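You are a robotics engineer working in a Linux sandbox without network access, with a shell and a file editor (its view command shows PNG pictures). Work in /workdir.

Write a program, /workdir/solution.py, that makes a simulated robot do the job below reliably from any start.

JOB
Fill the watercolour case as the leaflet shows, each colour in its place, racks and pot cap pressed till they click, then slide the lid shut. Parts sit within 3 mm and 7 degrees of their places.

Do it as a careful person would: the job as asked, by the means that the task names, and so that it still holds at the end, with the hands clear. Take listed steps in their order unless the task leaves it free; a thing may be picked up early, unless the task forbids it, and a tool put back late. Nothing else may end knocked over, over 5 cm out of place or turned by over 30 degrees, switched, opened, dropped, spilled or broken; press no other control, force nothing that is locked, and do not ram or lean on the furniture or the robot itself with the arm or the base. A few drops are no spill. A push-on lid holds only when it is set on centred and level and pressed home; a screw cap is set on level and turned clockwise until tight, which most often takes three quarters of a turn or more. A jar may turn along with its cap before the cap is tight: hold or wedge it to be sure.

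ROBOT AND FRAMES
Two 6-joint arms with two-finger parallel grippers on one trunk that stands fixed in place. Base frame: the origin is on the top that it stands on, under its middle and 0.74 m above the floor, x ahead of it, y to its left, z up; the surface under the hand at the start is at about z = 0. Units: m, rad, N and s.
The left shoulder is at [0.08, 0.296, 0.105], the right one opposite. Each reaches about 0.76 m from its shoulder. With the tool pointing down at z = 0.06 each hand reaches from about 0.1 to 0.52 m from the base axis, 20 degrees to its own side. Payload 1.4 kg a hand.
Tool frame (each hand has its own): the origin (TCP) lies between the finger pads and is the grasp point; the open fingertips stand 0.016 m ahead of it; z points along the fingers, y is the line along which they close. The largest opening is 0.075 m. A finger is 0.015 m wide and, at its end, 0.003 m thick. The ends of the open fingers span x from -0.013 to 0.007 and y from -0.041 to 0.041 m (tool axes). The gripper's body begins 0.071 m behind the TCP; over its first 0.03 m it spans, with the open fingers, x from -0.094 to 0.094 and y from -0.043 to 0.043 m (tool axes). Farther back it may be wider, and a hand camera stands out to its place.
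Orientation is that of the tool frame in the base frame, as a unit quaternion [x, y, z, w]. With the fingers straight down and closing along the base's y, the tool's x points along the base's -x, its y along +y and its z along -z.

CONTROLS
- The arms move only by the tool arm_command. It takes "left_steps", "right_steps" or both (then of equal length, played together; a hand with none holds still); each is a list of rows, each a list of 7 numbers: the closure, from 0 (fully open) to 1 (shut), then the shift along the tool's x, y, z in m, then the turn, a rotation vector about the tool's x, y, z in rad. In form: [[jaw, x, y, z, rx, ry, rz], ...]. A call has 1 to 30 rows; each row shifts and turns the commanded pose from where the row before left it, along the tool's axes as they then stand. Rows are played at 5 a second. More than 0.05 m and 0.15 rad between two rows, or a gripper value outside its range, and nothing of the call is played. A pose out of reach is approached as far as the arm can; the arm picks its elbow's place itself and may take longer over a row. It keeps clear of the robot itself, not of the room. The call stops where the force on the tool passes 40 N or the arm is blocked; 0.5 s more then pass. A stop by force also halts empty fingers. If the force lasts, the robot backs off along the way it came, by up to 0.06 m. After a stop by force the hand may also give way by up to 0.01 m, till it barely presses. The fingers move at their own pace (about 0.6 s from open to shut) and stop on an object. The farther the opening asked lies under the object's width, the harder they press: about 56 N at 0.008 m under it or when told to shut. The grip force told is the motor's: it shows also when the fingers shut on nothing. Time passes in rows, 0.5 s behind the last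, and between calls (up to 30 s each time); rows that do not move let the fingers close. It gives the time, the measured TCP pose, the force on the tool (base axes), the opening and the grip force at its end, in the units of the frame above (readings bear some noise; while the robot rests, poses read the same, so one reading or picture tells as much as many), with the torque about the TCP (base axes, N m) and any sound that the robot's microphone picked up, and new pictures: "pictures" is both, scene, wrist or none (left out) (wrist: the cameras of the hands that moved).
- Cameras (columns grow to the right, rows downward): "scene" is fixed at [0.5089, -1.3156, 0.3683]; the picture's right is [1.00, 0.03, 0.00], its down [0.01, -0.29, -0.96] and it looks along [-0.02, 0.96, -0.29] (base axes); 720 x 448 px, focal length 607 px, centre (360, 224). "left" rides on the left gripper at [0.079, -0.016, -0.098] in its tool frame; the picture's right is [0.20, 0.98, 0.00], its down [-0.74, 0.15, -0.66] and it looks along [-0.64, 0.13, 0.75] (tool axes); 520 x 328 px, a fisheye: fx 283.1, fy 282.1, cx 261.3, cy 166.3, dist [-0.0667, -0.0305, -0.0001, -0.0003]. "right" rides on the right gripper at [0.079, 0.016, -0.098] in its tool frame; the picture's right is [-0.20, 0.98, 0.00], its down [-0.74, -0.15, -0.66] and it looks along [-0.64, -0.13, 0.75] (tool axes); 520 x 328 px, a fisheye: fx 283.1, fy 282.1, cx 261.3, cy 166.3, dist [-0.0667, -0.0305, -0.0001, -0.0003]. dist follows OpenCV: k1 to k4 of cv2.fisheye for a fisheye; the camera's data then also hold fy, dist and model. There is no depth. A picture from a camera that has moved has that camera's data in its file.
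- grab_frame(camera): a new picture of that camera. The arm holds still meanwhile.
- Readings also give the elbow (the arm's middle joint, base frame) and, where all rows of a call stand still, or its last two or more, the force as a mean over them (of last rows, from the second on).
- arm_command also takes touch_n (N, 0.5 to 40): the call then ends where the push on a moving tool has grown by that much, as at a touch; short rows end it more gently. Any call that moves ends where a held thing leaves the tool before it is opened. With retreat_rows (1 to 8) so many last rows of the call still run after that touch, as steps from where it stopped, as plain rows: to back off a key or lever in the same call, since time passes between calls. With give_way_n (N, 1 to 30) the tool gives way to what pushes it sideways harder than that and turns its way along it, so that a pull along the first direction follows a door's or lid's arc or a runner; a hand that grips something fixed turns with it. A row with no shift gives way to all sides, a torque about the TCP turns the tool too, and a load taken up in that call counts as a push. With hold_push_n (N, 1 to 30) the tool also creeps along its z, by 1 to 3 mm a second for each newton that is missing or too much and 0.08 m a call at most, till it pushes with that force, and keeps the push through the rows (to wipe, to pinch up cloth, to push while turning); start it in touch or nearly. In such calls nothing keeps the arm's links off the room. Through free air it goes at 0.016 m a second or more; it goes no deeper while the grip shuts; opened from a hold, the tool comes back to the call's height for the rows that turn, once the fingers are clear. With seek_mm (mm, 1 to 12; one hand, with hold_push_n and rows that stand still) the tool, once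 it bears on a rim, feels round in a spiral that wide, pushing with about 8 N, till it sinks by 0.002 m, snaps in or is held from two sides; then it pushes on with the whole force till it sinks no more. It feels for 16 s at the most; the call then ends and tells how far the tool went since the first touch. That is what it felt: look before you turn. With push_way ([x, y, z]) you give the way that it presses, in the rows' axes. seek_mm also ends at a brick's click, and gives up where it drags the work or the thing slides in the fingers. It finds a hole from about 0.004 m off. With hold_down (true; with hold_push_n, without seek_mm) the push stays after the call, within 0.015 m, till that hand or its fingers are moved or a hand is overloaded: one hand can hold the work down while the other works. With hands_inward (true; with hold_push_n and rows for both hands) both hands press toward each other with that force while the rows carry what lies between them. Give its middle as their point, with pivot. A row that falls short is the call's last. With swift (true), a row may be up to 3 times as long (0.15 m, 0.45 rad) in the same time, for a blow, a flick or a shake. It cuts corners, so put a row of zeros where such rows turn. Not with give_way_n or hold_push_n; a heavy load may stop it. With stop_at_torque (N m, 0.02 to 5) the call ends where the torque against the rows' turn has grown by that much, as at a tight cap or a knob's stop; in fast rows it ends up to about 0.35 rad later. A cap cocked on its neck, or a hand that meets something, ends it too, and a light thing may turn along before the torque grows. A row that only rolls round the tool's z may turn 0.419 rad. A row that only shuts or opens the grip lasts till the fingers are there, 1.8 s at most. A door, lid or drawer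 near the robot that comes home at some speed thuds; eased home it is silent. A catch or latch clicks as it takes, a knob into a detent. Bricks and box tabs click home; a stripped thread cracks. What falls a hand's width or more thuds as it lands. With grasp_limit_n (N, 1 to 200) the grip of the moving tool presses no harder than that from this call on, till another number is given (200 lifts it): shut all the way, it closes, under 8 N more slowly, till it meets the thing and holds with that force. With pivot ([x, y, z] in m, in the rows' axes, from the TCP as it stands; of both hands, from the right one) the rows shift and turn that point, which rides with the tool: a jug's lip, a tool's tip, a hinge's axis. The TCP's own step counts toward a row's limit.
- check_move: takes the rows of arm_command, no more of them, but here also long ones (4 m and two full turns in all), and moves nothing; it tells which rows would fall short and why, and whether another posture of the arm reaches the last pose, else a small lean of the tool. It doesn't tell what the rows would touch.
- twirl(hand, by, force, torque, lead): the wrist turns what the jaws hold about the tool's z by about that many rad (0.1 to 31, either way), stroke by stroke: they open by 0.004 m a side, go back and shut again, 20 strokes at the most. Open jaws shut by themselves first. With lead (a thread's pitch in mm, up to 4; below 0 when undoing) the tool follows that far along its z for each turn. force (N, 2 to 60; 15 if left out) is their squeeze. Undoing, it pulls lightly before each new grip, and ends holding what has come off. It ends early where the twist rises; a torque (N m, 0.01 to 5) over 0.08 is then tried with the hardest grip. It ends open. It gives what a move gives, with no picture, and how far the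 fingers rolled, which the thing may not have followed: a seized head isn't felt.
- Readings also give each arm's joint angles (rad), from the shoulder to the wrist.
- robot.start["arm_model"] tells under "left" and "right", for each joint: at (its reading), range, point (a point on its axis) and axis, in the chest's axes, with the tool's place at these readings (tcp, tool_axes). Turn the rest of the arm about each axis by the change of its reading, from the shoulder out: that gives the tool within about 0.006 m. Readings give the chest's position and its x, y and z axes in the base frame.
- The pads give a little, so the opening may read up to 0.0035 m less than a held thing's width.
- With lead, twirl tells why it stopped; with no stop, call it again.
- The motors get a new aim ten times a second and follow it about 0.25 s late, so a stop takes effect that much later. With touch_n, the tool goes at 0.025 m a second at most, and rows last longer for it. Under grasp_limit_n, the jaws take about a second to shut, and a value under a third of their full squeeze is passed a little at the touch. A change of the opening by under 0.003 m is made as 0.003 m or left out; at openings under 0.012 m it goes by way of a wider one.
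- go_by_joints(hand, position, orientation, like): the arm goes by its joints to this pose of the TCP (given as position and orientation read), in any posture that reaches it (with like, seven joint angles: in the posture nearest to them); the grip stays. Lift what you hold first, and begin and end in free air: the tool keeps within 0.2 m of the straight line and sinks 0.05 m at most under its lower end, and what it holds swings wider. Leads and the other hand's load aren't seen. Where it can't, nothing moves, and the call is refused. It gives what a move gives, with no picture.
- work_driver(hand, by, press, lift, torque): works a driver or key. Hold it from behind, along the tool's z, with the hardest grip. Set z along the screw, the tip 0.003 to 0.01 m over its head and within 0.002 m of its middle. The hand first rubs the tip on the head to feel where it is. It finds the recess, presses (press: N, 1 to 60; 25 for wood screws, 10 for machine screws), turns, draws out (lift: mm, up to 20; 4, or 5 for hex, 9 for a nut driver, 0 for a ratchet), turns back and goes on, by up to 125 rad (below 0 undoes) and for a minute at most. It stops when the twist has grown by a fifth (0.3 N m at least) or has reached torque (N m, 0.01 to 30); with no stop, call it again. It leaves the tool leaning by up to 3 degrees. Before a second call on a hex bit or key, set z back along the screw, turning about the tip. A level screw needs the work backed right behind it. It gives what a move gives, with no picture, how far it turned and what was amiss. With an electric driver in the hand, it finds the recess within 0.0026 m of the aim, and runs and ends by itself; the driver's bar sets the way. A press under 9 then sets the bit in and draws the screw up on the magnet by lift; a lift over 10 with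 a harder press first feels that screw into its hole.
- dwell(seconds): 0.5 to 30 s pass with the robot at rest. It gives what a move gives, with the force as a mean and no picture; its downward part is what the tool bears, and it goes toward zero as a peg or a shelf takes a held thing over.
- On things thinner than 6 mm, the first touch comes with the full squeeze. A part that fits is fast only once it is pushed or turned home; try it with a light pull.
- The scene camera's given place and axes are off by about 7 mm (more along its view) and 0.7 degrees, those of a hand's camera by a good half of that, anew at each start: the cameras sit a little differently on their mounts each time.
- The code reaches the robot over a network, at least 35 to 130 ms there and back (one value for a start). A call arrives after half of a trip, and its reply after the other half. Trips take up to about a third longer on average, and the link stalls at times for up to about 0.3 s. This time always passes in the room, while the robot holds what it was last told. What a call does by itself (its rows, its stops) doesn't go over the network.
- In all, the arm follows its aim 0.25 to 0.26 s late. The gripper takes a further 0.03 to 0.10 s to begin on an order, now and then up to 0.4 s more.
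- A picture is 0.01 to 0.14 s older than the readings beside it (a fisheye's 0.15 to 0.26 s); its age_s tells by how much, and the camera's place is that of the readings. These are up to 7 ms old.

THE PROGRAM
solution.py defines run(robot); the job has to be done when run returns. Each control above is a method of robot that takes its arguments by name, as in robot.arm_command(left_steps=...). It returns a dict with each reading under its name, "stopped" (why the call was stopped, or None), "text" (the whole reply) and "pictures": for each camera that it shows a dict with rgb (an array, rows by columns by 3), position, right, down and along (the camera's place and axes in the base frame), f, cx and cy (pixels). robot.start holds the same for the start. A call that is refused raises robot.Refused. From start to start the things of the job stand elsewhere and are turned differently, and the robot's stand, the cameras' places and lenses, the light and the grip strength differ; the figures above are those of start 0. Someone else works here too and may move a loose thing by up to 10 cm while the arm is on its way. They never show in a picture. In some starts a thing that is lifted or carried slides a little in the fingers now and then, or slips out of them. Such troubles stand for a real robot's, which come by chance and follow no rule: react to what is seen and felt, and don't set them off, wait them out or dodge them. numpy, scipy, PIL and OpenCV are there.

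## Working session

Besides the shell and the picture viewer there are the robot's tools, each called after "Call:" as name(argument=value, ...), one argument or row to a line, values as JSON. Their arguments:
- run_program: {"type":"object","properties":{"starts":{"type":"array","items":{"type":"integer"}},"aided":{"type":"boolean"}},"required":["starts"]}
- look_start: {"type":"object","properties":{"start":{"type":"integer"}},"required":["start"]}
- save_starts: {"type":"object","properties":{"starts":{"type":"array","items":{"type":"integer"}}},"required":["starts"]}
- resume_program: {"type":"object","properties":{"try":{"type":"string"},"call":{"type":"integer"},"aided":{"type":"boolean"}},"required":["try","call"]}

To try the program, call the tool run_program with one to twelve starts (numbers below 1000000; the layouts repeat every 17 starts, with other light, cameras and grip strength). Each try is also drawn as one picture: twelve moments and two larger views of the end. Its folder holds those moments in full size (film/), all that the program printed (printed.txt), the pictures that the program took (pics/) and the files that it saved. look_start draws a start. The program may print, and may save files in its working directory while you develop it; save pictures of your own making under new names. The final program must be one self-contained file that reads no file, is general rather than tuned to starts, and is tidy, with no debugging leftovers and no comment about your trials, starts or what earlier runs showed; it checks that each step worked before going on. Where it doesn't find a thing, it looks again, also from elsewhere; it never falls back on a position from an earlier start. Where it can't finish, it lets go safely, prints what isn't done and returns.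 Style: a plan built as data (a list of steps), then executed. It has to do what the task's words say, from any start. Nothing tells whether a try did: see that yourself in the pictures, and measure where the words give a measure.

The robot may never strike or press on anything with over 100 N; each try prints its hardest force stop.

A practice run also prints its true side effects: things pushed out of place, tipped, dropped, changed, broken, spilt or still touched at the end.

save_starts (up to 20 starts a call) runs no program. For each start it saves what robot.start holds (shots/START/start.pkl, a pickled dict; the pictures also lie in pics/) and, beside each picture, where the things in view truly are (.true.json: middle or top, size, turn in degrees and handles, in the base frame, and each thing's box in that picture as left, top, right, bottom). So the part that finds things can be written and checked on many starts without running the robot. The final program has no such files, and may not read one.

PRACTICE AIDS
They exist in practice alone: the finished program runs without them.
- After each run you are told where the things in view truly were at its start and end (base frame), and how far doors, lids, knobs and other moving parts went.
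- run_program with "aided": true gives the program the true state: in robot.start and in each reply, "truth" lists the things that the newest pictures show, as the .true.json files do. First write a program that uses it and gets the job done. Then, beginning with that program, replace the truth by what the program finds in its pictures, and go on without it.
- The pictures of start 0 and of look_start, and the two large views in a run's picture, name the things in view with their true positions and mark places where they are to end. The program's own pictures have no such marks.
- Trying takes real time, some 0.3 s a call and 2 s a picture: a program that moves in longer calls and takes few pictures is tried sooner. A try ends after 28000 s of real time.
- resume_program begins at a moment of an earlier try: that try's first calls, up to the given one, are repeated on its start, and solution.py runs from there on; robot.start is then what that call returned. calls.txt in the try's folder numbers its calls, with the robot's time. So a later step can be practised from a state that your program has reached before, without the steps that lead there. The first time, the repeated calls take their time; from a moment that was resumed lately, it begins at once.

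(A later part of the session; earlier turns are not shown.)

```bash
cd /workdir && cat src/d_arm.py src/g_room.py
```

```text
# ---------------------------------------------------------------- one arm

FULL_GAP = 0.075
PAD = np.array([0.00075, 0, 0.0125])    # the point of the pads that takes a part, in the tool frame
PLAY = 0.001 * np.array([3.5, 1, 0.5, 2.5, 3.5, 2])      # a link trails its motor by this much
STIFFNESS = np.array([80, 80, 80, 10, 10, 10])           # of the motors, in N m per rad
OFFSETS, SAG, MOUNT = slice(0, 6), slice(6, 9), slice(9, 15)
ERROR_DOUBT = np.array([0.03] + [0.05] * 5 + [0.03] * 3 + [0.004] * 3 + [0.012] * 3)


def levers(q):
    """How far out the hand hangs from the shoulder, the elbow and the wrist, in the joints' places."""
    slope = q[..., 1] + q[..., 2] - np.pi / 2
    wrist = -0.13 * np.sin(slope + q[..., 3] - np.pi / 2)
    elbow = wrist + FOREARM[0] * np.cos(slope) + FOREARM[1] * np.sin(slope)
    return np.stack([elbow + UPPER_ARM * np.sin(q[..., 1]), elbow, wrist], -1)


class Arm:
    """An arm with what is known of its errors. Joint angles are the links' true ones unless named motor or aim."""

    def __init__(self, robot, name):
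        self.robot, self.name, self.side = robot, name, 1 if name == "left" else -1
        points = robot.start["arm_model"][name]["point"]
        self.root = np.round(robot.start["chest position"], 2) * (1, 1, 0) + (*points[0][:2], robot.start["chest position"][2])
        self.errors = np.zeros(len(ERROR_DOUBT))
        self.motor, self.way, self.clicks = None, np.zeros(6), 0
        self.read(robot.start)
        self.nominal_mount = inv(forward(self.root, self.motor)) @ View(robot.start["pictures"][name]).T
        self.aim, self.synced = self.motor.copy(), False
        self.rub, self.stops = np.ones(6), np.full(6, 2)    # each joint's friction over the usual, and from how many stops
        self.opening, self.stopped = self.gap, None
        self.held = self.hold = None    # the part in the fingers, and its pose in the tool frame
        self.grasp = None               # how it was taken
        self.gain = np.ones(3)          # the camera's white balance
        self.probe = View(robot.start["pictures"][name])    # to try out what a picture would show
        self.probe.T = self.mount
        self.probe.blocked |= self.probe.cover([np.vstack(finger_hulls(gap)[:4]) for gap in (0, FULL_GAP)] + finger_hulls(0)[4:], 4)
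        self.probe.blocked[:12] = self.probe.blocked[-12:] = True

    def read(self, reply):
        j, s = reply[self.name + "_joint angles"], self.side
        motor = np.array([-s * j[0], j[1], j[3], j[4], s * (j[5] - np.pi / 2), s * j[6]])
        position = forward(self.root, motor)[:3, 3]
        J = jacobian(self.root, motor, position)[:3]
        motor += J.T @ np.linalg.solve(J @ J.T + 0.02 * np.eye(3), reply[self.name + "_position"] - position)
        if self.motor is not None:
            self.way = np.clip(self.way + (motor - self.motor) / np.maximum(PLAY, 0.002), -1, 1)
        self.motor, self.reply = motor, reply
        self.clicks += "snap" in (reply.get("heard") or "")
        self.gap = reply[self.name + "_finger_gap"]
        self.force = np.array(reply[self.name + "_contact_force"])

    def bend(self, q):
        """True minus motor angles, without the play."""
        bend = np.zeros(np.shape(q)) + self.errors[OFFSETS]
        bend[..., 1:4] += self.errors[SAG] * levers(q)
        return bend

    def joints(self, motor, way):
        return motor + self.bend(motor) - PLAY * way

    @property
    def q(self):
        return self.joints(self.motor, self.way)

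    @property
    def tool(self):
        return forward(self.root, self.q)

    @property
    def mount(self):
        return nudge(self.nominal_mount, self.errors[MOUNT])

    @property
    def load(self):
        """Balls round what is held, in the tool frame."""
        return None if self.held is None else placed(self.hold, self.held.kind.balls)

    def friction(self, q):
        """How far a moving motor trails its aim."""
        shoulder, _, wrist = np.abs(levers(q))
        return 0.001 * self.rub * (7, np.clip(66 * shoulder - 2, 8, 30), 18, 13 + 35 * wrist, 13, 14)

    def strain(self, q, point, force):
        """How far the motors must be aimed past their angles for a point of the tool to exert a force."""
        return jacobian(self.root, q, apply(forward(self.root, q), point))[:3].T @ force / STIFFNESS

    def droop(self, q):
        """How far the weight of the arm and of what it holds takes the motors past their aim."""
        load = 0 if self.held is None else self.strain(q, self.hold[:3, 3], self.held.kind.weight * UP)
        return np.r_[0, levers(q) * (0.014, 0.005, 0.02), 0, 0] - load

    def lag(self):
        """How far the motors trail their aim, in units of their friction."""
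        return (self.aim + self.droop(self.q) - self.motor) / self.friction(self.q)

    def slack(self, q):
        """How far the motors stay from their limits at these angles; -1 where there are none."""
        motor = q - self.bend(q)
        return np.nan_to_num(np.minimum(motor - JOINT_LOW, JOINT_HIGH - motor).min(-1), nan=-1)

    def self_gap(self, q, gap):
        """How clear of the robot itself the hand is for the controller, which goes by the motors' angles."""
        upper, _, tool = arm_balls(self.root, q - self.bend(q))
        hand = placed(tool, hand_balls(self.side, gap))
        foot = (box_distance(hand[..., :3] - self.root * (1, 1, 0), -FOOT, FOOT) - hand[..., 3]).min(-1)
        return np.min([foot, ball_gap(hand, upper[..., 2:, :]), ball_gap(hand, MAST_BALLS[:10])], 0)

    def balls(self):
        upper, fore, tool = arm_balls(self.root, self.q)
        return np.vstack([upper, fore, placed(tool, hand_balls(self.side, self.gap))])

    def outline(self, q):
        """Fewer and larger balls round the arm at some angles."""
        upper, fore, tool = arm_balls(self.root, q)
        return np.vstack([upper, fore, placed(tool, HAND_OUTLINE)])

    def sync(self):
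        """Tell the controller the motors' aim anew, since steps add up with small errors; after a stop, where they stand."""
        aim = np.clip(self.aim if self.synced else self.motor, JOINT_LOW + 0.01, JOINT_HIGH - 0.01)
        T = forward(self.root, aim)
        with suppress(self.robot.Refused):
            self.read(self.robot.go_by_joints(hand=self.name, position=T[:3, 3].tolist(), like=list(self.reply[self.name + "_joint angles"]),
                                              orientation=Rotation.from_matrix(T[:3, :3]).as_quat().tolist()))
            self.aim, self.synced = aim, True

    def play(self, aims, pace=0.04, still=0, **options):
        """Lead the motors' aim through a list of angles, by at most pace metres a row."""
        path = [self.aim]
        for aim in np.clip(np.reshape(aims, (-1, 6)), JOINT_LOW, JOINT_HIGH):
            poses = forward(self.root, np.linspace(path[-1], aim, 9))
            steps = between(poses[:-1], poses[1:])
            count = 8 * max(norm(steps[:, :3]).max() / pace, norm(steps[:, 3:]).max() / min(0.135, 5 * pace))
            path += list(np.linspace(path[-1], aim, int(count) + 2)[1:])
        poses = forward(self.root, np.array(path + path[-1:] * still))
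        steps = inv(poses[:-1]) @ poses[1:]
        rows = np.c_[np.full(len(steps), np.clip(1 - self.opening / FULL_GAP, 0, 1)), steps[:, :3, 3], rotvec(steps)]
        for first in range(0, len(rows), 30):
            reply = self.robot.arm_command(**{self.name + "_steps": rows[first:first + 30].tolist()}, **options)
            self.read(reply)
            self.aim, self.stopped = path[min(first + 30, len(path) - 1)], reply["stopped"]
            remarks = [remark for remark in ("out of reach", "leant on") if remark in reply["text"]]
            if self.stopped or remarks or np.abs(self.aim - self.motor).max() > 0.35:
                self.aim, self.synced = self.motor.copy(), False
                raise Trouble(f"the {self.name} arm was held up: {self.stopped or ', '.join(remarks)}")

    def follow(self, path, pace=0.04, still=1, forces=(0 * UP,), point=PAD, **options):
        """Lead the links through a list of angles, aiming ahead by the friction, the play and the forces to bear on with."""
        aims, last, play, run = [], self.q, self.way, np.zeros(6)
        lead = np.clip(self.lag(), -0.7, 0.7)
        shares = np.linspace(0, len(forces) - 1, len(path) + 1)[1:]
        for q, force in zip(path, np.transpose([np.interp(shares, range(len(forces)), f) for f in np.transpose(forces)])):
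            step = np.where(np.abs(q - last) > 0.002, q - last, 0)
            last, run = last + step, np.where(run * step < 0, 0, run) + step
            lead, play = (np.where(step, np.sign(step), old) for old in (lead, play))
            aims.append(q - self.bend(q - self.bend(q)) + PLAY * play + self.friction(q) * lead - self.droop(q)
                        + self.strain(q, point, force))
        self.play(aims, pace, still, **options)
        if still and not np.any(forces) and self.tool[2, 3] > 0.07:
            self.stops = self.stops + (np.abs(run) > 0.035)
            self.rub = self.rub * (1 + (np.abs(run) > 0.035) * np.clip(lead * self.lag() - 1, -0.7, 0.7) / self.stops)

    def glide(self, *targets, pace=0.012, **options):
        """Lead the tool along straight lines through poses."""
        poses = [self.tool]
        for T in targets:
            start, step = poses[-1], between(poses[-1], T)
            shares = np.linspace(0, 1, 2 + int(max(norm(step[:3]), 0.15 * norm(step[3:])) / max(0.9 * pace, 0.005)))
            poses += [nudge(start, share * step) for share in shares[1:]]
        path = inverse(self.root, np.array(poses[1:]))
        if np.isnan(path).any():
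            raise Trouble(f"the {self.name} arm can't reach")
        self.follow(path, pace, **options)

    def push(self, force, point=PAD, **options):
        """Aim the motors so that a point of the tool bears on what it touches with a force."""
        strain = self.strain(self.q, point, force)
        self.play([self.motor - self.droop(self.q) + strain + np.clip(strain, -self.friction(self.q), self.friction(self.q))], **options)

    def grip(self, opening, **options):
        self.opening = opening
        self.play([], still=2, **options)

    def look(self, bodies):
        """A picture, in which the balls bodies stand in the way."""
        view = View(self.robot.grab_frame(camera=self.name)["pictures"][self.name])
        view.arm, view.motor, view.way, view.gap, view.bodies = self, self.motor, self.way, self.gap, bodies
        self.locate(view)
        self.mask(view)
        return view

    def locate(self, view):
        view.tool = forward(self.root, self.joints(view.motor, view.way))
        view.T = view.tool @ self.mount

    def mask(self, view):
        view.balance(self.gain)
        fingers = view.cover([apply(view.tool, hull) for hull in finger_hulls(view.gap)], 3)
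        view.blocked = view.off_lens | fingers | view.cover_balls(view.bodies)


# ---------------------------------------------------------------- the room and ways through it

WALL = 0.17
SLATS = [((13, y - 4, 0), (113, y + 4, 14)) for y in (75, -75)]
BRUSH_RESTS = [((-57, y - 3, 0), (-39, y + 3, 13.5)) for y in (55, -48)]
PRONGS = [((x - 2, y - 3, 0), (x + 2, y + 3, 20)) for x in (-55, -41) for y in (55, -48)]
FORKS = [((x - 3, -7.5, 0), (x + 3, 7.5, 34)) for x in (-110, 26.5)]
UPRIGHT, FOLDED = np.array([0, -0.15, 1.7, 1.3, 0, 0]), np.array([0, -0.75, 2.15, 1.2, 0, 0])
HEADROOM = 0.02


def posture(reach, height, tilt):
    """The angles that hold the tool so far out and up, tilted outward by so many degrees."""
    return inverse(0.105 * UP, shift(reach, 0, height) @ rot_y(-tilt * DEG) @ DOWN)


def lifted(arm, q, height):
    """Angles near q that hold the tool about that much higher."""
    J = jacobian(arm.root, q, forward(arm.root, q)[:3, 3]) * np.array([1, 1, 1, 0.15, 0.15, 0.15])[:, None]
    return q + J.T @ np.linalg.solve(J @ J.T + 0.0005 * np.eye(6), np.r_[height * UP, 0, 0, 0])


class Room:
    """What is known to stand where, and how clear of it an arm stays."""

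    def __init__(self, arms, bench):
        self.arms, self.bench = arms, bench
        self.leaflet, self.leaflet_doubt = bench, (0.035, 0.15)
        balls = placed(inv(bench), np.vstack([arm.balls() for arm in arms]))
        self.wall = max(WALL, (balls[:, 0] + balls[:, 3]).max() + HEADROOM)     # the arms don't begin in it
        self.boards, self.case, self.parts = [], None, []
        self.mishaps = []       # the tool's poses at troubles, to be shunned
        self.phantoms = []      # the kinds and places of parts that a close look didn't find
        self.random = np.random.default_rng(0)

    def other(self, arm):
        return self.arms[1 - self.arms.index(arm)]

    def look(self, arm):
        return arm.look(np.vstack([MAST_BALLS, arm_balls(arm.root, arm.q)[0], self.other(arm).balls()]))

    def put_case(self, T):
        self.case.T = level(T)
        for part in self.parts:
            if part.seat is not None:
                part.T = self.case.T @ part.seat

    def behind_walls(self, points, eye):
        return behind(apply(inv(self.case.T), points), apply(inv(self.case.T), eye), CASE_WALLS[:4])

    def in_case(self, part):
        return box_distance(apply(inv(self.case.T), part.middle)[:2], -CASE_KIND.half[:2], CASE_KIND.half[:2]) < 0

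    def ground(self, points, soft=0.001, grow=0.0):
        """The height of the table or board under points."""
        half = MM * np.array(BOARD_SIZE) + grow
        beside = [box_distance(apply(inv(board.T), points)[..., :2], -half, half) for board in self.boards]
        return MM * BOARD_HEIGHT * ramp(np.min(beside, 0), soft, -soft)

    def furniture(self):
        """The boards and the case as boxes: a pose, and a low and a high corner in mm."""
        if self.case is None:
            return [(self.bench, (-600, -750, 0), (0, 750, CASE_HEIGHT))]
        return ([(board.T, *board.kind.boxes[0]) for board in self.boards]
                + [(self.boards[1].T, *box) for box in SLATS + BRUSH_RESTS]
                + [(self.case.T, *box) for box in CASE_WALLS + FORKS])

    def boxes(self, skip=()):
        prongs = [(board.T, *box) for board in self.boards[1:] for box in PRONGS]
        return self.furniture() + prongs + [(part.T, *box) for part in self.parts if part not in skip for box in part.kind.boxes]

    def support(self, points, grow):
        """The height of what lies under points, loose parts aside, with each thing grown a little."""
        heights = np.zeros(len(points))
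        for T, low, high in self.furniture() + [(part.T, *part.kind.boxes[0]) for part in self.parts if part.seat is not None]:
            over = box_distance(apply(inv(T), points)[:, :2], MM * np.array(low[:2]), MM * np.array(high[:2])) < grow
            heights[over] = np.maximum(heights[over], T[2, 3] + MM * high[2])
        return heights

    def settled(self, kind, T, grow=0.0):
        """The pose in which a part comes to rest if let down from the level pose T."""
        points = apply(T, kind.surface)
        points = points[points[:, 2] < points[:, 2].min() + 0.0008]
        support = self.support(points, grow)
        middle, slope = apply(T, kind.middle), np.zeros(2)
        for step in (0.07, 0.012, 0.002):
            slopes = slope + step * np.c_[(*combinations(around(6, 1), around(6, 1)),)]
            lifts = (support - points[:, 2] - slopes @ (points - middle)[:, :2].T).max(1)
            best = (lifts + 0.0005 * norm(slopes)).argmin()
            slope = slopes[best]
        return pose(middle + lifts[best] * UP) @ rot((slope[1], -slope[0], 0)) @ pose(-middle) @ T

    def low_gap(self, balls, boxes):
        """The gap between balls and the table with these boxes on it, as far as it is small."""
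        gaps = balls[..., 2] - balls[..., 3]
        low = gaps < MM * CASE_HEIGHT + 2 * HEADROOM
        near, least = balls[low], gaps[low]
        for T, *corners in boxes if len(near) else ():
            corners = MM * np.array(corners)
            centre, size = apply(T, corners.mean(0)), norm(corners[1] - corners[0]) / 2 + 2 * HEADROOM
            close = norm(near[:, :2] - centre[:2]) - near[:, 3] < size
            gap = box_distance(apply(inv(T), near[close, :3]), *corners) - near[close, 3]
            least[close] = np.minimum(least[close], gap)
        gaps[low] = least
        return gaps.min(-1)

    def plan_gap(self, poses, outline, boxes):
        """Seen from above, how far an outline at each pose stays from boxes, the robot, the leaflet and the table's edge."""
        depth, width = np.array(self.leaflet_doubt) / MM
        boxes = boxes + [(pose(arm.root), *upright(*FOOT / MM)) for arm in self.arms] + [(np.eye(4), *upright(70, 70, 0))]
        boxes.append((self.leaflet, (-depth, -LEAFLET_WIDTH - width, 0), (300, LEAFLET_WIDTH + width, 0)))
        gaps, size = np.full(len(poses), 2 * HEADROOM), norm(outline).max() + 2 * HEADROOM
        for T, low, high, sign in [(*box, 1) for box in boxes] + [(self.bench, (-570, -700), (WALL / MM, 700), -1)]:
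            def gap(points):
                return sign * box_distance(points[..., :2], MM * np.array(low[:2]), MM * np.array(high[:2]))
            near = (gaps > -0.03) & (gap(apply(inv(T), poses[:, :3, 3])) < size)
            gaps[near] = np.minimum(gaps[near], gap(apply(inv(T) @ poses[near], outline)).min(-1))
        return gaps

    def high_gap(self, balls):
        """The gap between balls and the leaflet, the wall and the camera mast."""
        x, y, z = np.moveaxis(apply(inv(self.leaflet), balls[..., :3]), -1, 0)
        (back, top), (depth, width) = MM * np.array(LEAFLET_TOP), self.leaflet_doubt
        leaflet = np.max([(z * back - x * top) / np.hypot(back, top) - depth, np.abs(y) - MM * LEAFLET_WIDTH - width, z - top - depth], 0)
        wall = self.wall - apply(inv(self.bench), balls[..., :3])[..., 0]
        return np.minimum((np.minimum(leaflet, wall) - balls[..., 3]).min(-1), ball_gap(balls, MAST_BALLS))

    def clearance(self, arm, q, gap, load=None, boxes=None, planning=False):
        """How clear of everything an arm is at each of the angles q, with load as balls in the tool frame."""
        upper, fore, tool = arm_balls(arm.root, q)
        balls = hand_balls(arm.side, gap) if load is None else np.vstack([load, hand_balls(arm.side, gap)])
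        hand = placed(tool, balls)
        whole = np.concatenate([hand[..., ::2, :], hand[..., -1:, :], fore, upper[..., 3:, :]], -2)
        other = self.other(arm)
        other = other.outline(self.parked(other) if planning else other.q)
        return np.min([self.low_gap(np.concatenate([hand, fore[..., -2:, :]], -2), self.boxes([arm.held]) if boxes is None else boxes),
                       self.high_gap(whole), ball_gap(whole, other) - 0.025,
                       2 * arm.self_gap(q, gap), 0.7 * arm.slack(q)], 0)

    def route(self, arm, goal):
        """Angles that lead to goal with headroom, which is less only near the ends; short steps where it is small."""
        start, random = arm.q, self.random
        gap = max(arm.gap, arm.opening)
        boxes = self.boxes([arm.held]) + [(self.bench, (-600, -750, 0), (0, 750, CASE_HEIGHT - 15))]    # the case may be anywhere

        def paced(vias):
            path = [start, *vias, goal]
            legs = [np.linspace(a, b, 3 + int(40 * np.abs(a - b) @ (0.7, 0.6, 0.5, 0.3, 0.3, 0.15))) for a, b in zip(path, path[1:])]
            q = np.vstack(legs)
            if arm.slack(q).min() < min(0.01, arm.slack(start)):
                return None
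            gaps = self.clearance(arm, q, gap, arm.load, boxes)
            needed = [gaps[end] - 0.002 + 0.03 * np.abs(q - q[end]).max(1) for end in (0, -1)]
            if np.any(gaps < np.minimum(np.min(needed, 0), HEADROOM)):
                return None
            poses = forward(arm.root, q)
            steps = between(poses[:-1], poses[1:])
            lengths = np.max([norm(steps[:, :3]), 0.3 * norm(steps[:, 3:]), 0.3 * np.abs(np.diff(q, axis=0)).max(1)], 0)
            rows = np.r_[0, np.cumsum(lengths / np.clip(0.8 * gaps[1:], 0.01, 0.037))]
            return np.transpose([np.interp(np.linspace(0, rows[-1], int(rows[-1]) + 2)[1:], rows, angles) for angles in q.T])

        def folded(q, like):
            return np.r_[q[0], like[1:5], q[5]]

        tries = [[]]
        for height in (0.02, 0.045, 0.08, 0.13):
            a, b = lifted(arm, start, height), lifted(arm, goal, height)
            tries += [[a], [b], [a, b]]
        for like in (posture(0.3, 0.17, 8), posture(0.17, 0.16, 5), FOLDED):
            for ends in ((start, goal), (lifted(arm, start, 0.06), lifted(arm, goal, 0.06))):
                a, b = (folded(q, like) for q in ends)
                tries += [[ends[0], *vias, ends[1]] for vias in ([a], [b], [a, b])]
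        for count in [1] * 30 + [2] * 90:
            yaws = random.uniform(min(start[0], goal[0]) - 0.6, max(start[0], goal[0]) + 0.6, count)
            tries.append([np.r_[yaw, random.choice([FOLDED, posture(random.uniform(0.16, 0.4), 0.17, 8)])[1:5],
                                random.choice([start[5], goal[5], random.uniform(-2, 2)])] for yaw in yaws])
        for vias in tries:
            if (path := paced(vias)) is not None:
                return path
        raise Trouble(f"the {arm.name} arm has no free way")

    def travel(self, arm, goal, **options):
        arm.sync()
        arm.follow(self.route(arm, goal), **options)

    def parked(self, arm):
        """The angles that turn an arm away from the other one, folded over its base if there is little room."""
        yaws = np.outer(arm.side * np.array([1.5, 1.8, 2.1, 2.4, 1.1, 0.7, 0.3, 0, -0.4, -0.8]), np.eye(6)[0])
        goals = np.vstack([UPRIGHT + yaws[:5], FOLDED + yaws])
        return goals[np.argmax([min(self.high_gap(arm.outline(q)), 4 * HEADROOM) for q in goals])]
```

```bash
cd /workdir && cat src/f_parts.py src/i_find.py; cat t90.py
```

```text
# ---------------------------------------------------------------- the parts and how to find them

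# Tones on a scale on which the table has TABLE_TONE.
TABLE_TONE, WHITE = 12, {None: (15.5, 15.3, 15.5)}
PAINTS = {"yellow": (17.3, 16, 8.1), "orange": (17.1, 12.1, 7.2), "red": (14.7, 8.2, 8.4), "pink": (17.1, 13, 15),
          "purple": (11.5, 8.9, 13.2), "blue": (8, 9.8, 15.4), "teal": (7.8, 13.8, 14.5), "green": (8.6, 13.1, 8.3),
          "brown": (11.4, 9.4, 8.1), "black": (8.6, 8.5, 8.5)}
TOP_TONES = {"rack": (13.9, 13.8, 14.1), "well": (13.2, 13.1, 13.2), "pot": (11.9, 12, 12.3),
             "cap": (7.5, 9.6, 13.8), "brush": (13, 8.3, 8.5)}


def unlike(tone, colour):
    """The squared distance of a tone from a colour, in units of what shade and glare do to it."""
    seen, wanted = np.log(tone), np.log(colour)
    light = seen.mean(-1) - wanted.mean()
    hue = wanted - wanted.mean()
    off = seen - wanted - light[..., None]
    paler = off @ unit(hue)
    return (light / 0.13) ** 2 + (paler / (0.03 + 0.22 * norm(hue))) ** 2 + (norm(off) ** 2 - paler ** 2) / 0.035 ** 2


def upright(x, y, z):
    return (-x, -y, 0), (x, y, z)


class Kind:
    """A sort of part: its wire, its boxes in mm, the turns that leave it the same and the ways it can lie."""

    def __init__(self, name, count, wire, boxes, symmetry, turns=(), patch=None, propped=0, weight=0.0, outline=None, warmth=0):
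        self.name, self.count, self.wire, self.boxes, self.symmetry = name, count, wire, boxes, symmetry
        self.patch = patch          # where its paint shows, in mm: half length, half width, height
        self.propped = propped      # how high over the board it is laid out
        self.weight = weight        # in N, where it matters
        self.outline, self.warmth = outline, warmth     # a large thing's wire against the table, and the sign of its colour
        self.round = len(symmetry) > 2 and symmetry[1, 2, 2] == 1
        low, high = MM * np.array(boxes[0])
        self.middle, self.half = (low + high) / 2, (high - low) / 2
        self.corners = MM * np.vstack([box_corners(*box) for box in boxes])
        self.surface = np.c_[(*combinations(*(np.linspace(a, b, np.clip(int((b - a) / 0.001), 2, 45)) for a, b in zip(low, high))),)]
        self.surface = self.surface[box_distance(self.surface, low, high) > -1e-6]
        if self.round:
            self.surface = self.surface[norm(self.surface[:, :2]) <= high[0]]
        self.rim = np.vstack([ring(high[0] / MM, z, ANY) if self.round else loop(rectangle(*high[:2] / MM, z), ANY, 5)
                              for z in (low[2] / MM, high[2] / MM)])[:, :3]
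        self.rests = [shift(z=-apply(turn @ pose(-self.middle), self.corners)[:, 2].min()) @ turn @ pose(-self.middle)
                      for turn in (np.eye(4), *turns)]
        radius = self.half.min()
        centres = combinations(*(np.linspace(a + radius, b - radius, 1 + int(np.ceil((b - a - 2 * radius) / 0.03 - 1e-6)))
                                 for a, b in zip(low, high)))
        self.balls = np.c_[(*centres, np.full(len(centres[0]), radius))]

    def upper_wire(self, eye, up=UP):
        """The wire without the low edges of a tall part, which a seat may hide."""
        wire = self.wire(eye, up)
        return wire[wire[:, 2] > self.middle[2] + 0.002] if self.half[2] > 0.006 and up[2] > 0.7 else wire


HALF_TURN, ALL_ROUND = np.array([0, np.pi]), np.arange(24) * 15 * DEG
ON_SIDE, ON_END, OVER = rot_y(np.pi / 2), rot_x(np.pi / 2), rot_y(np.pi)
PAN_KIND = Kind("pan", 10, pan_wire, [upright(10, 15, 14)], rot_z(HALF_TURN), (ON_SIDE, ON_END, OVER), (6, 10, 13))
RACK_KIND = Kind("rack", 2, rack_wire, [upright(*RACK)], rot_z(HALF_TURN))
WELL_KIND = Kind("well", 2, well_wire, [upright(16, 16, 17)], rot_z(ALL_ROUND), (ON_SIDE,))
POT_KIND = Kind("pot", 1, pot_wire, [upright(19, 19, 24)], rot_z(ALL_ROUND), (ON_SIDE,))
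CAP_KIND = Kind("cap", 1, cap_wire, [upright(CAP[0], *CAP)], rot_z(ALL_ROUND), (), (11, 11, 10))
BRUSH_KIND = Kind("brush", 1, brush_wire, [((-80, -4.5, -4.5), (80, 4.5, 4.5))], rot_x(ALL_ROUND), (), (35, 1, 3), 7.5)
LID_KIND = Kind("lid", 1, lid_wire, [upright(*LID), upright(*HANDLE)], rot_z(HALF_TURN), propped=7, weight=1.8)
CASE_KIND = Kind("case", 1, case_wire, [upright(CASE_LENGTH, CASE_WIDTH, CASE_HEIGHT)], rot_z([0]), outline=case_outline, warmth=1)
BOARD_KIND = Kind("board", 2, board_wire, [upright(*BOARD_SIZE, BOARD_HEIGHT)], rot_z([0]), weight=6, outline=board_outline, warmth=-1)
KINDS = (LID_KIND, RACK_KIND, BRUSH_KIND, CAP_KIND, WELL_KIND, POT_KIND, PAN_KIND)


@dataclass(eq=False)
class Part:
    kind: Kind
    T: np.ndarray
    score: float = 0.0
    tone: np.ndarray = None
    colour: str = None          # of a pan's paint, once that has been seen
    seat: np.ndarray = None     # its pose in the case, once it is there
    drags: int = 0              # how often it has been dragged

    @property
    def middle(self):
        return apply(self.T, self.kind.middle)

    def overlaps(self, other):
        return any(box_distance(apply(inv(a.T), b.middle) - a.kind.middle, -a.kind.half, a.kind.half) < 0.9 * b.kind.half[:2].min()
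                   for a, b in ((self, other), (other, self)))


def paint_at(view, kind, T):
    """The tone of a part's paint if it lies at T, or None where that doesn't show."""
    if kind.patch is None:
        return None
    if kind is not BRUSH_KIND and apply(inv(T), view.eye)[2] < MM * kind.patch[2] + 0.2 * norm(view.eye - T[:3, 3]):
        return None
    x, y = combinations(np.linspace(-1, 1, 5), np.linspace(-1, 1, 5))
    pixels = view.project(apply(T, MM * np.c_[x, y, 1 + 0 * x] * kind.patch))
    shown = view.sees(pixels)
    return np.median(sample(view.tone, pixels[shown]), 0) if shown.sum() > 5 else None


class Mosaic:
    """Several views merged into a plan of the edges that lie at a height over the ground."""
    STEP, WAYS = 0.0015, 12

    def __init__(self, views, ground, low, high, height):
        x, y = np.meshgrid(*(np.arange(a, b, self.STEP) for a, b in zip(low, high)))
        self.points = np.dstack([x, y, ground(np.dstack([x, y, 0 * x]), 0.01) + height])
        edges, self.seen = np.zeros(x.shape + (2,), np.float32), np.zeros(x.shape, np.float32)
        for view in views:
            rows, columns = np.nonzero(worth(view, self.points[::8, ::8]) > 0.01)
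            if len(rows) == 0:
                continue
            window = tuple(slice(max(0, 8 * i.min() - 8), 8 * i.max() + 8) for i in (rows, columns))
            weight = cv2.erode(np.float32(worth(view, self.points[window])), np.ones((3, 3)))
            plan = sample(view.tone, view.project(self.points[window]))
            gx, gy = (cv2.Sobel(plan, cv2.CV_32F, *order, scale=1 / 8) for order in ((1, 0), (0, 1)))
            tensor = np.dstack([(gx * gx - gy * gy).mean(2), 2 * (gx * gy).mean(2), (gx * gx + gy * gy).mean(2)])
            tensor = cv2.GaussianBlur(tensor, (0, 0), 0.9)
            edges[window] += tensor[..., :2] * (weight / (tensor[..., 2] + 0.16 ** 2))[..., None]
            self.seen[window] += weight
        edges /= self.seen[..., None] + 0.01
        angles = 2 * np.pi * np.arange(self.WAYS) / self.WAYS
        self.maps = [np.pad(edges @ np.float32([-np.cos(a), -np.sin(a)]), 100) for a in angles]

    def peaks(self, wire, period):
        """The level poses that best fit a wire seen from above, the best first."""
        wire = wire[np.linspace(0, len(wire) - 1, min(len(wire), 56)).astype(int)]
        height, width = self.seen.shape
        best, turn = np.full((height, width), -1, np.float32), np.zeros((height, width))
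        for yaw in np.arange(0, period + 1e-6, np.clip(0.003 / norm(wire[:, :2]).max(), 0.035, 0.17)):
            spots = np.round(apply(rot_z(yaw), wire[:, :3]) / self.STEP).astype(int) + 100
            ways = np.round((np.arctan2(wire[:, 4], wire[:, 3]) + yaw) * self.WAYS / np.pi).astype(int) % self.WAYS
            total = np.zeros((height, width), np.float32)
            for (u, v, _), way in zip(spots, ways):
                total += self.maps[way][v:v + height, u:u + width]
            turn[total > best] = yaw
            np.maximum(best, total, out=best)
        best /= len(wire)
        rows, columns = np.nonzero((best == cv2.dilate(best, np.ones((9, 9)))) & (best > 0.17))
        found = sorted(zip(best[rows, columns], rows, columns), reverse=True)[:80]
        return [pose(self.points[r, c]) @ rot_z(turn[r, c]) for _, r, c in found]


# ---------------------------------------------------------------- finding the parts

VIEW_NOISE = np.diag([0.001, 0.001, 0.0004, 0.004, 0.004, 0.01]) ** 2
PLAN_HEIGHTS = MM * np.array([11, 15.5, 22, 30])


def top_tone(view, kind, T):
    """The tone of the middle of a part's upper face, on the scale of the ground round it; None if hidden."""
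    top = np.abs(T[2, :3]) > 0.7
    spots = np.c_[(*combinations(*([np.sign(T[2, k])] if top[k] else np.linspace(-0.55, 0.55, 5) for k in range(3))),)]
    middle = kind.middle - (0.02, 0, 0) * np.array(kind is BRUSH_KIND)
    face = view.project(apply(T, middle + spots * kind.half))
    ground = view.project(apply(T, middle) * (1, 1, 0) + ring(38, 0, ANY)[:, :3])
    face, ground = (sample(view.tone, pixels)[view.sees(pixels)] for pixels in (face, ground))
    return TABLE_TONE * np.median(face, 0) / np.median(ground.max(1)) if len(face) > 8 < len(ground) else None


def depth_noise(view, kind, T):
    """One picture tells a small part's distance only roughly."""
    ray = np.r_[unit(apply(T, kind.middle) - view.eye), 0, 0, 0]
    return np.outer(ray, ray) * (0.00003 / kind.half.max()) ** 2


def examine(kind, T, views, spread, wire=None, noise=VIEW_NOISE, **options):
    """A part as fitted near T in several views, scored by how well they bear it out."""
    doubt, scores, weights, tones = np.diag(np.square(spread)), [], [], []
    for view in views:
        error = noise + depth_noise(view, kind, T) * (wire is not None)
        found = fit(view, wire or kind.wire, T, doubt + error, (9, 6, 4, 2.5), paint_at(view, kind, T), **options)
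        share = found.count / len((wire or kind.wire)(apply(inv(T), view.eye), T[2, :3]))
        if share < 0.3:
            continue
        scores.append(found.score)
        weights.append(share ** 2 * (0.05 + worth(view, apply(T, kind.middle))))
        tones.append(top_tone(view, kind, found.T))
        if found.score > 0.3:
            T = nudge(T, doubt @ np.linalg.solve(doubt + error, between(T, found.T)))
            doubt = np.linalg.inv(np.linalg.inv(doubt) + np.linalg.solve(np.eye(6) + found.info @ error, found.info))
    tones = [tone for tone in tones if tone is not None]
    return Part(kind, T, np.dot(scores, weights) / (sum(weights) + 0.02), np.median(tones, 0) if tones else None)


def best_views(views, kind, T, count=3):
    corners = apply(T, np.vstack([kind.corners[:8], kind.middle]))
    worths = [worth(view, corners).mean() * view.sees(view.project(corners)).mean() ** 2 for view in views]
    return [views[k] for k in np.argsort(worths)[::-1][:count] if worths[k] > 0.15 * max(worths)]


def resting_part(room, kind, T, views):
    """The part that lies at about the level pose T, flat or leaning on an edge."""
    guesses = [room.settled(kind, T, grow) for grow in (0.002, -0.002)]
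    views, parts = best_views(views, kind, guesses[0]), []
    for guess in guesses[:1 + (norm(between(*guesses)[3:]) > 0.05)]:
        spread = (0.003, 0.003, 0.0003, 0.008, 0.008, min(0.1, 0.003 / kind.half.max()))
        if kind is LID_KIND or norm(between(T, guess)[3:]) > 0.03:
            spread = np.maximum(spread, (0, 0, 0.0015, 0.04, 0.04, 0))
        parts.append(examine(kind, guess, views, spread))
    return parts[-1] if parts[-1].score > parts[0].score + 0.04 else parts[0]


def merit(part):
    """A part's score, less for a wrong colour; this also names the paint of a pan."""
    if part.kind is LID_KIND:
        return part.score
    if part.tone is None:
        return part.score - 0.15
    tones = {None: TOP_TONES.get(part.kind.name)}
    if part.kind is PAN_KIND:
        tones = PAINTS if part.T[2, 2] > 0.7 else WHITE
    part.colour = min(tones, key=lambda name: unlike(part.tone, tones[name]))
    return part.score - 0.02 * max(0, unlike(part.tone, tones[part.colour]) - 4)


def candidates(room, views, kind, rest, plan_at):
    """Level poses at which a part may lie one way up, the likeliest first."""
    if kind is BRUSH_KIND:
        return [T @ rot_z(end) @ shift(-MM * (BRUSH_BUTT + BRUSH_NECK) / 2) @ rest
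                for T in red_streaks(views, room.bench) for end in HALF_TURN]
    wire = kind.wire(apply(inv(rest), 9 * UP), rest[2, :3])
    wire = np.c_[apply(rest, wire[:, :3]), wire[:, 3:6] @ rest[:3, :3].T]
    plan = plan_at(PLAN_HEIGHTS[np.abs(PLAN_HEIGHTS - np.median(wire[:, 2]) - MM * kind.propped).argmin()])
    standing = abs(rest[2, 2]) > 0.9
    return [level(T) @ rot_z(end) @ rest for T in plan.peaks(wire, 0 if kind.round and standing else np.pi)
            for end in HALF_TURN[:2 - standing]]


def find_parts(room, views, points):
    """Add to the room's parts those missing ones that the views show among the points."""
    hulls = [apply(room.case.T, CASE_KIND.corners), apply(room.leaflet, MM * leaflet_corners())]
    views = [view.without(hulls) for view in views]
    plan_at = cache(lambda height: Mosaic(views, room.ground, points[:, :2].min(0), points[:, :2].max(0), height))

    def vacant(part):
        return not any(part.overlaps(other) or part.colour and part.colour == other.colour
                       for other in room.parts if other.kind is not LID_KIND)

    def belief(part):
        """A part's merit, less if it lies in an unlikely way or where a close look has found none."""
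        ups = np.abs(part.T[2, :3]) > 0.7
        unlikely = 0 if part.T[2, 2] > 0.7 or part.kind is BRUSH_KIND else 0.08 if ups[0] or part.kind.round else 0.15
        misses = sum(kind is part.kind and norm(place - part.middle) < 0.012 for kind, place in room.phantoms)
        return merit(part) - unlikely - 0.07 * min(misses, 2)

    for kind in KINDS:
        def missing():
            return kind.count - sum(part.kind is kind for part in room.parts)

        found = []
        for rest in kind.rests if missing() else ():
            places = [T for T in candidates(room, views, kind, rest, plan_at) if vacant(Part(kind, T))]
            found += [resting_part(room, kind, T, views) for T in places[:2 * missing() + 8]]
            for part in sorted(found, key=belief, reverse=True):
                if missing() and belief(part) > (0.45 if rest is kind.rests[-1] else 0.56) and vacant(part):
                    room.parts.append(part)
            if not missing():
                break
from dl import *
S=pickle.load(open('sits.pkl','rb'))
def judge(kind,case,wanted,views):
    hidden=lambda p,eye:behind(apply(inv(case),p),apply(inv(case),eye),CASE_WALLS[:4])
    top=apply(wanted,kind.middle+kind.half*UP);rows=[];sc=[]
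    for v in views:
        f=fit(v,kind.upper_wire,wanted,(0.003,0.003,0.0002,0.005,0.005,0.03),(10,7,4,3,2),paint_at(v,kind,wanted),hidden=hidden)
        if f.count<12: continue
        ray=top-v.eye;rows.append((np.c_[np.eye(2),-ray[:2]/ray[2]],(f.T-wanted)[:2,3],f.score))
    if not rows: return 0,0,0,0,0
    A=np.vstack([r[0]*r[2] for r in rows]+[np.diag([.3,.3,.1])]);b=np.r_[(*[r[1]*r[2] for r in rows],0,0,0)]
    x=np.linalg.lstsq(A,b,rcond=None)[0]/MM
    return np.mean([r[2] for r in rows]),min(r[2] for r in rows),norm(x[:2]),x[2],max(norm(r[1]) for r in rows)/MM
if __name__=='__main__':
  R={}
  for e in S:
    st=PLAN[e['k']];k=st.kind;T=e['case']@st.T;t=e['truth']
    ok=t is None or (t[2]<2.1 and t[4]<5 and norm(t[:2])<3 or k in(BRUSH_KIND,RACK_KIND,CAP_KIND))
    R.setdefault((k.name,'ok' if ok else 'BAD'),[]).append(judge(k,e['case'],T,e['views'])+(e['run'][4:]+':%d'%e['call'],))
    if k is PAN_KIND and ok:
        for n,D in (('high',shift(z=-.007)),('tiltx',inv(shift(y=-.015)@rot_x(.24)@shift(y=.015))),('tilty',inv(shift(x=.01)@rot_y(.35)@shift(x=-.01)))):
            R.setdefault((k.name,n),[]).append(judge(k,e['case'],T@D,e['views'])+('',))
    if k in (WELL_KIND,POT_KIND) and ok:
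        R.setdefault((k.name,'tilt'),[]).append(judge(k,e['case'],T@inv(shift(x=.016)@rot_y(.19)@shift(x=-.016)),e['views'])+('',))
        R.setdefault((k.name,'high'),[]).append(judge(k,e['case'],T@shift(.003,0,-.006),e['views'])+('',))
  for key,r in sorted(R.items()):
    a=np.array([x[:5] for x in r]);print(key,len(r),*['%s %s'%(n,np.round(np.percentile(a[:,i],(0,5,50,95,100)),2 if i<2 else 1).tolist()) for i,n in ((0,'sc'),(2,'xy'),(3,'z'),(4,'max'))])
  pickle.dump(R,open('R.pkl','wb'))
```

```bash
cd /workdir && cat nn.sh t85.py t86.py x20.py; cat src/h_survey.py; for s in 19 27 31 33; do echo "--- $s"; grep -n "TROUBLE" runs/054_start$s/notes.txt | cut -c1-170; done
```

```text
#!/bin/bash
# nn.sh RUN from to : notes without the chatter
./nt.sh $1 $2 $3 | grep -v "relocate\|find_box\|EXC\|stops so far: [0-9]*\(, the hardest at 40 N\)\?$" | sed 's/stops so far: [0-9]*\(, the hardest at 40 N\)\? | //; s/; the commanded pose is now the measured one//; s/approached as far as the arm can: //' | cut -c1-${W:-150}
# t85.py RUN from to: per call: rows, tcp, force, aim-motor
from dl import *
run,a,b=sys.argv[1],int(sys.argv[2]),int(sys.argv[3]);L=pickle.load(open(rundir(run)+'/log.pkl','rb'));w=loadck(run,'s1');lags={l['call']:l for l in L['lags']}
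for c,n,kw,r in L['log']:
    if a<=c<=b and n!='grab_frame':
        for arm in w.arms:
            m=arm.motor.copy();arm.read(r)
            if np.abs(m-arm.motor).max()>.003 and c>a or arm.name==kw.get('hand'):
                l=lags.get(c)
                print(c,n[:3],arm.name[0],'pad',np.round(apply(arm.tool,PAD)/MM).astype(int),'t%d'%(tilt_of(arm.tool@DOWN)/DEG),'F',np.round(arm.force).astype(int),'g%.1f'%(arm.gap/MM),'' if l is None else 'lag %s want %s'%(np.round((l['aim']-l['motor'])*100).astype(int),np.round(apply(forward(arm.root,l['path'][-1]),PAD)/MM).astype(int)),(r['stopped'] or '')[:40])
from dl import *
run,ck,k=sys.argv[1],sys.argv[2],int(sys.argv[3]);w=loadck(run,ck);room=w.room;step=PLAN[k]
part=[p for p in room.parts if p.kind is step.kind and p.seat is None and p.colour in (step.colour,None)]
for p in part:
    print(p.colour,np.round(p.middle/MM),np.round(p.T[2,:3],2),'leaflet',np.round(apply(inv(room.leaflet),p.middle)/MM),'case',np.round(apply(inv(room.case.T),p.middle)/MM),'long axis az',int(heading(p.T[:3,1])/DEG))
    for arm in w.hands:
        c,_=grasp_costs(room,arm,p,p.T,room.boxes([p]),True);G=GRASPS[p.kind.name];ok=np.flatnonzero(np.isfinite(c))
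        print(' ',arm.name,'r %.2f az %d'%(norm(p.middle[:2]-arm.root[:2]),heading(p.middle-arm.root)/DEG),len(ok),[(int(G[i].width/MM),int(np.arctan2(-G[i].T[0,2]-G[i].T[1,2],-G[i].T[2,2])/DEG),round(float(c[i]),1)) for i in ok[:14]])
    t=time.time();m=first_move(room,w.hands,p,room.case.T@step.T if p.colour else None,w.hands);print('  move',m and (m.arm.name,round(m.cost,1),m.last,np.round(m.end[2,:3],1)),'%.1fs'%(time.time()-t))
RESUME = None
def experiment(w):
    global QUIET
    QUIET = True
    left = work(w)
    print("LEFT", [s.name for s in left][:3], "calls", SPY.count, "clock", w.busy.reply.get("clock"), "real %.0f" % (_time.time() - T0))


# ---------------------------------------------------------------- looking over the bench

VIEWPOINTS = np.array([posture(*place) + (yaw * DEG, 0, 0, 0, 0, roll * DEG)
                       for place in ((0.16, 0.16, 5), (0.28, 0.17, 8), (0.40, 0.17, 12), (0.48, 0.17, 27), (0.55, 0.15, 38))
                       for yaw in range(-140, 141, 10) for roll in (0, 80, -80)])


def scan(room, arm, points, least, gaps=None):
    """Take pictures until one more would show fewer than least points that need it."""
    choices = VIEWPOINTS + room.random.uniform(-1, 1, VIEWPOINTS.shape) * (0.08, 0, 0, 0, 0.12, 0.15)
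    choices = choices[room.clearance(arm, choices, FULL_GAP, arm.load) > HEADROOM]
    shown = []
    for arm.probe.T in forward(arm.root, choices) @ arm.mount:
        rays = arm.probe.eye - points
        shown.append(arm.probe.sees(arm.probe.project(points)) * ramp(norm(rays), 0.46, 0.38) * ramp(unit(rays)[:, 2], 0.55, 0.68))
    need, shown, chosen, views = np.ones(len(points)), np.array(shown), [], []
    while np.minimum(shown, need).sum(1).max() >= least:
        best = np.minimum(shown, need).sum(1).argmax()
        chosen.append(best)
        need, shown[best] = np.maximum(need - 0.75 * shown[best], 0), 0
    while chosen:
        chosen.sort(key=lambda k: np.abs((choices[k] - arm.q) * (2, 1, 1, 1, 1, 0.7)).max())
        arm.opening = gaps[len(views) % len(gaps)] if gaps else arm.opening
        try:
            way = room.route(arm, choices[chosen.pop(0)])
        except Trouble:
            continue
        arm.follow(way, still=2)
        views.append(room.look(arm))
    return views


def bench_points(room):
    """Points all over the part of the table where things may lie."""
    x, y = combinations(np.arange(-0.54, 0.05, 0.03), np.arange(-0.51, 0.52, 0.03))
    points = apply(room.bench, np.c_[x, y, 0.01 + 0 * x])[(x < 0) | (np.abs(y) > 0.22)]
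    reach = np.min([norm(points[:, :2] - arm.root[:2]) for arm in room.arms], 0)
    return points[(reach > 0.06) & (reach < 0.8) & (norm(points[:, :2]) > 0.07)]


def showing(views, point, least=0.0):
    """The views that show a point, the best first."""
    return sorted((view for view in views if worth(view, point) > least), key=lambda view: -worth(view, point))


def calibrate(room, views):
    """Work out the arms' errors and where the boards, the case and the leaflet stand."""
    calibration = Calibration(room.arms)
    room.boards = [Part(BOARD_KIND, room.bench @ place) for place in BOARD_PLACES]

    def refine(landmarks, *passes):
        for coarse in passes:
            for view in views:
                view.arm.locate(view)
                for landmark in landmarks:
                    calibration.sight(view, landmark, coarse)
            calibration.solve(5)
        for view in views:
            view.arm.locate(view)
            view.arm.mask(view)

    for arm in room.arms:
        own = [view for view in views if view.arm is arm]
        if own:
            arm.gain = grey_gain(np.vstack([view.rgb for view in own]), np.vstack([~view.blocked for view in own]))
        for view in own[:6]:
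            arm.locate(view)
            calibration.sight(view, None)
            calibration.solve(1)
    refine([])
    near, far = sorted(room.boards, key=lambda board: -sum(worth(view, board.middle) for view in views))
    case = Part(CASE_KIND, room.bench @ shift(-0.25))
    for thing, reach, turn in ((near, 0.1, 5), (case, 0.25, 90), (far, 0.12, 5)):
        thing.T = find_box(views, room.bench, thing.kind, thing.T, reach, turn)
        if thing.T is None:
            raise Trouble(f"the {thing.kind.name} was not found")
        calibration.add(thing, (0.04, 0.04, 0.1) if thing is near else (0.02, 0.02, 0.1))
        refine(calibration.landmarks, True, True)
    room.case = case
    case.T = calibration.guesses[1] = open_end(case.T, views)
    refine(calibration.landmarks, False, False)
    T = find_leaflet(views, room.bench)
    if T is not None:
        room.leaflet, room.leaflet_doubt = T, (0.005, 0.005)
        room.bench, room.wall = T @ shift(y=(inv(T) @ room.bench)[1, 3]), WALL


def open_end(T, views):
    """Of a pose of the case and the same turned end for end, the one that fits the pictures."""
    def agreement(T):
        fits = [fit(view, case_wire, T, (0.003,) * 3 + (0.01,) * 3) for view in showing(views, T[:3, 3])[:5]]
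        return sum(found.score * found.count for found in fits)
    return max(T, T @ rot_z(np.pi), key=agreement)


def relocate(room, thing, views):
    """The pose of the case or of a board that may have been moved."""
    kind = thing.kind
    T = find_box(views, room.bench, kind, thing.T, *(0.2, 90) if kind is CASE_KIND else (0.1, 25))
    if T is None:
        raise Trouble(f"the {kind.name} was not found")
    for wire, doubt, reaches in ((kind.outline, 0.01, (24, 14, 8, 5)), (kind.wire, 0.003, (6, 4, 2.5))):
        for view in showing(views, T[:3, 3])[:4][::-1]:
            found = fit(view, wire, T, (doubt, doubt, 0.002, 0.01, 0.01, 6 * doubt), reaches)
            note("relocate %.2f n %d" % (found.score, found.count), between(T, found.T))
            if found.score > 0.4:
                T = level(found.T)
        if kind is CASE_KIND and wire is kind.outline:
            T = open_end(T, views)
    return T
--- 19
111:211 TROUBLE orange pan the orange pan would not go in t0 339s
196:332 TROUBLE red pan the red pan would not go in t1 468s
456:703 TROUBLE inner well the well is not where it was t2 851s
463:724 TROUBLE inner well the right arm was held up: stopped in row 10 (right hand): the force on the tool passed its limit at 40 N (the readings are from after the stop
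505:752 TROUBLE inner well the hand did not get to the well t4 903s
531:770 TROUBLE inner well the right arm was held up: out of reach t5 926s
558:789 TROUBLE inner well the right arm was held up: stopped in row 10 (right hand): the force on the tool passed its limit at 40 N (the readings are from after the stop
602:817 TROUBLE inner well the hand did not get to the well t7 981s
632:840 TROUBLE inner well the well is not where it was t8 1007s
--- 27
4:5 TROUBLE look over the bench the left arm was held up: stopped in row 30 (left hand): the arm was blocked; the commanded pose is now the measured one t0 4s
36:49 TROUBLE warm rack the right arm has no free way t1 157s
382:285 TROUBLE teal pan the pan is not where it was t2 384s
400:304 TROUBLE teal pan the right arm was held up: out of reach t3 402s
417:325 TROUBLE teal pan the right arm was held up: out of reach t4 426s
438:348 TROUBLE teal pan the right arm was held up: out of reach t5 448s
464:375 TROUBLE teal pan the pan is not where it was t6 468s
482:395 TROUBLE teal pan the right arm was held up: out of reach t7 485s
500:416 TROUBLE teal pan the right arm was held up: out of reach t8 505s
--- 31
190:307 TROUBLE blue pan the pan is black, not blue t0 364s
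216:349 TROUBLE teal pan the right arm was held up: out of reach t1 401s
307:475 TROUBLE black pan the right arm was held up: stopped in row 12 (right hand): the force on the tool passed its limit at 40 N (the readings are from after the stop)
389:531 TROUBLE black pan the black pan would not go in t3 561s
411:547 TROUBLE black pan the right arm was held up: stopped in row 28 (right hand): the held thing left the tool; the commanded pose is now the measured one t4 578s
426:565 TROUBLE black pan the black pan is out of reach t5 592s
439:580 TROUBLE black pan the black pan is out of reach t6 606s
458:594 TROUBLE black pan the black pan is out of reach t7 621s
477:608 TROUBLE black pan the black pan is out of reach t8 634s
--- 33
119:210 TROUBLE red pan the right arm was held up: stopped in row 6 (right hand): the held thing left the tool; the commanded pose is now the measured one t0 295s
217:342 TROUBLE teal pan the right arm was held up: out of reach t1 416s
225:362 TROUBLE teal pan the right arm was held up: out of reach t2 430s
239:388 TROUBLE teal pan the right arm was held up: out of reach t3 454s
249:414 TROUBLE teal pan the pan is not where it was t4 475s
321:514 TROUBLE brown pan the brown pan would not go in t5 569s
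360:569 TROUBLE black pan the pan is not where it was t6 617s
440:690 TROUBLE outer well the hand did not get to the well t7 735s
446:709 TROUBLE outer well the right arm can't reach t8 758s
455:731 TROUBLE outer well the right arm can't reach t9 786s
463:753 TROUBLE outer well the well is not where it was t10 810s
469:772 TROUBLE outer well the right arm can't reach t11 837s
484:802 TROUBLE outer well the hand did not get to the well t12 873s
490:821 TROUBLE outer well the right arm can't reach t13 901s
```

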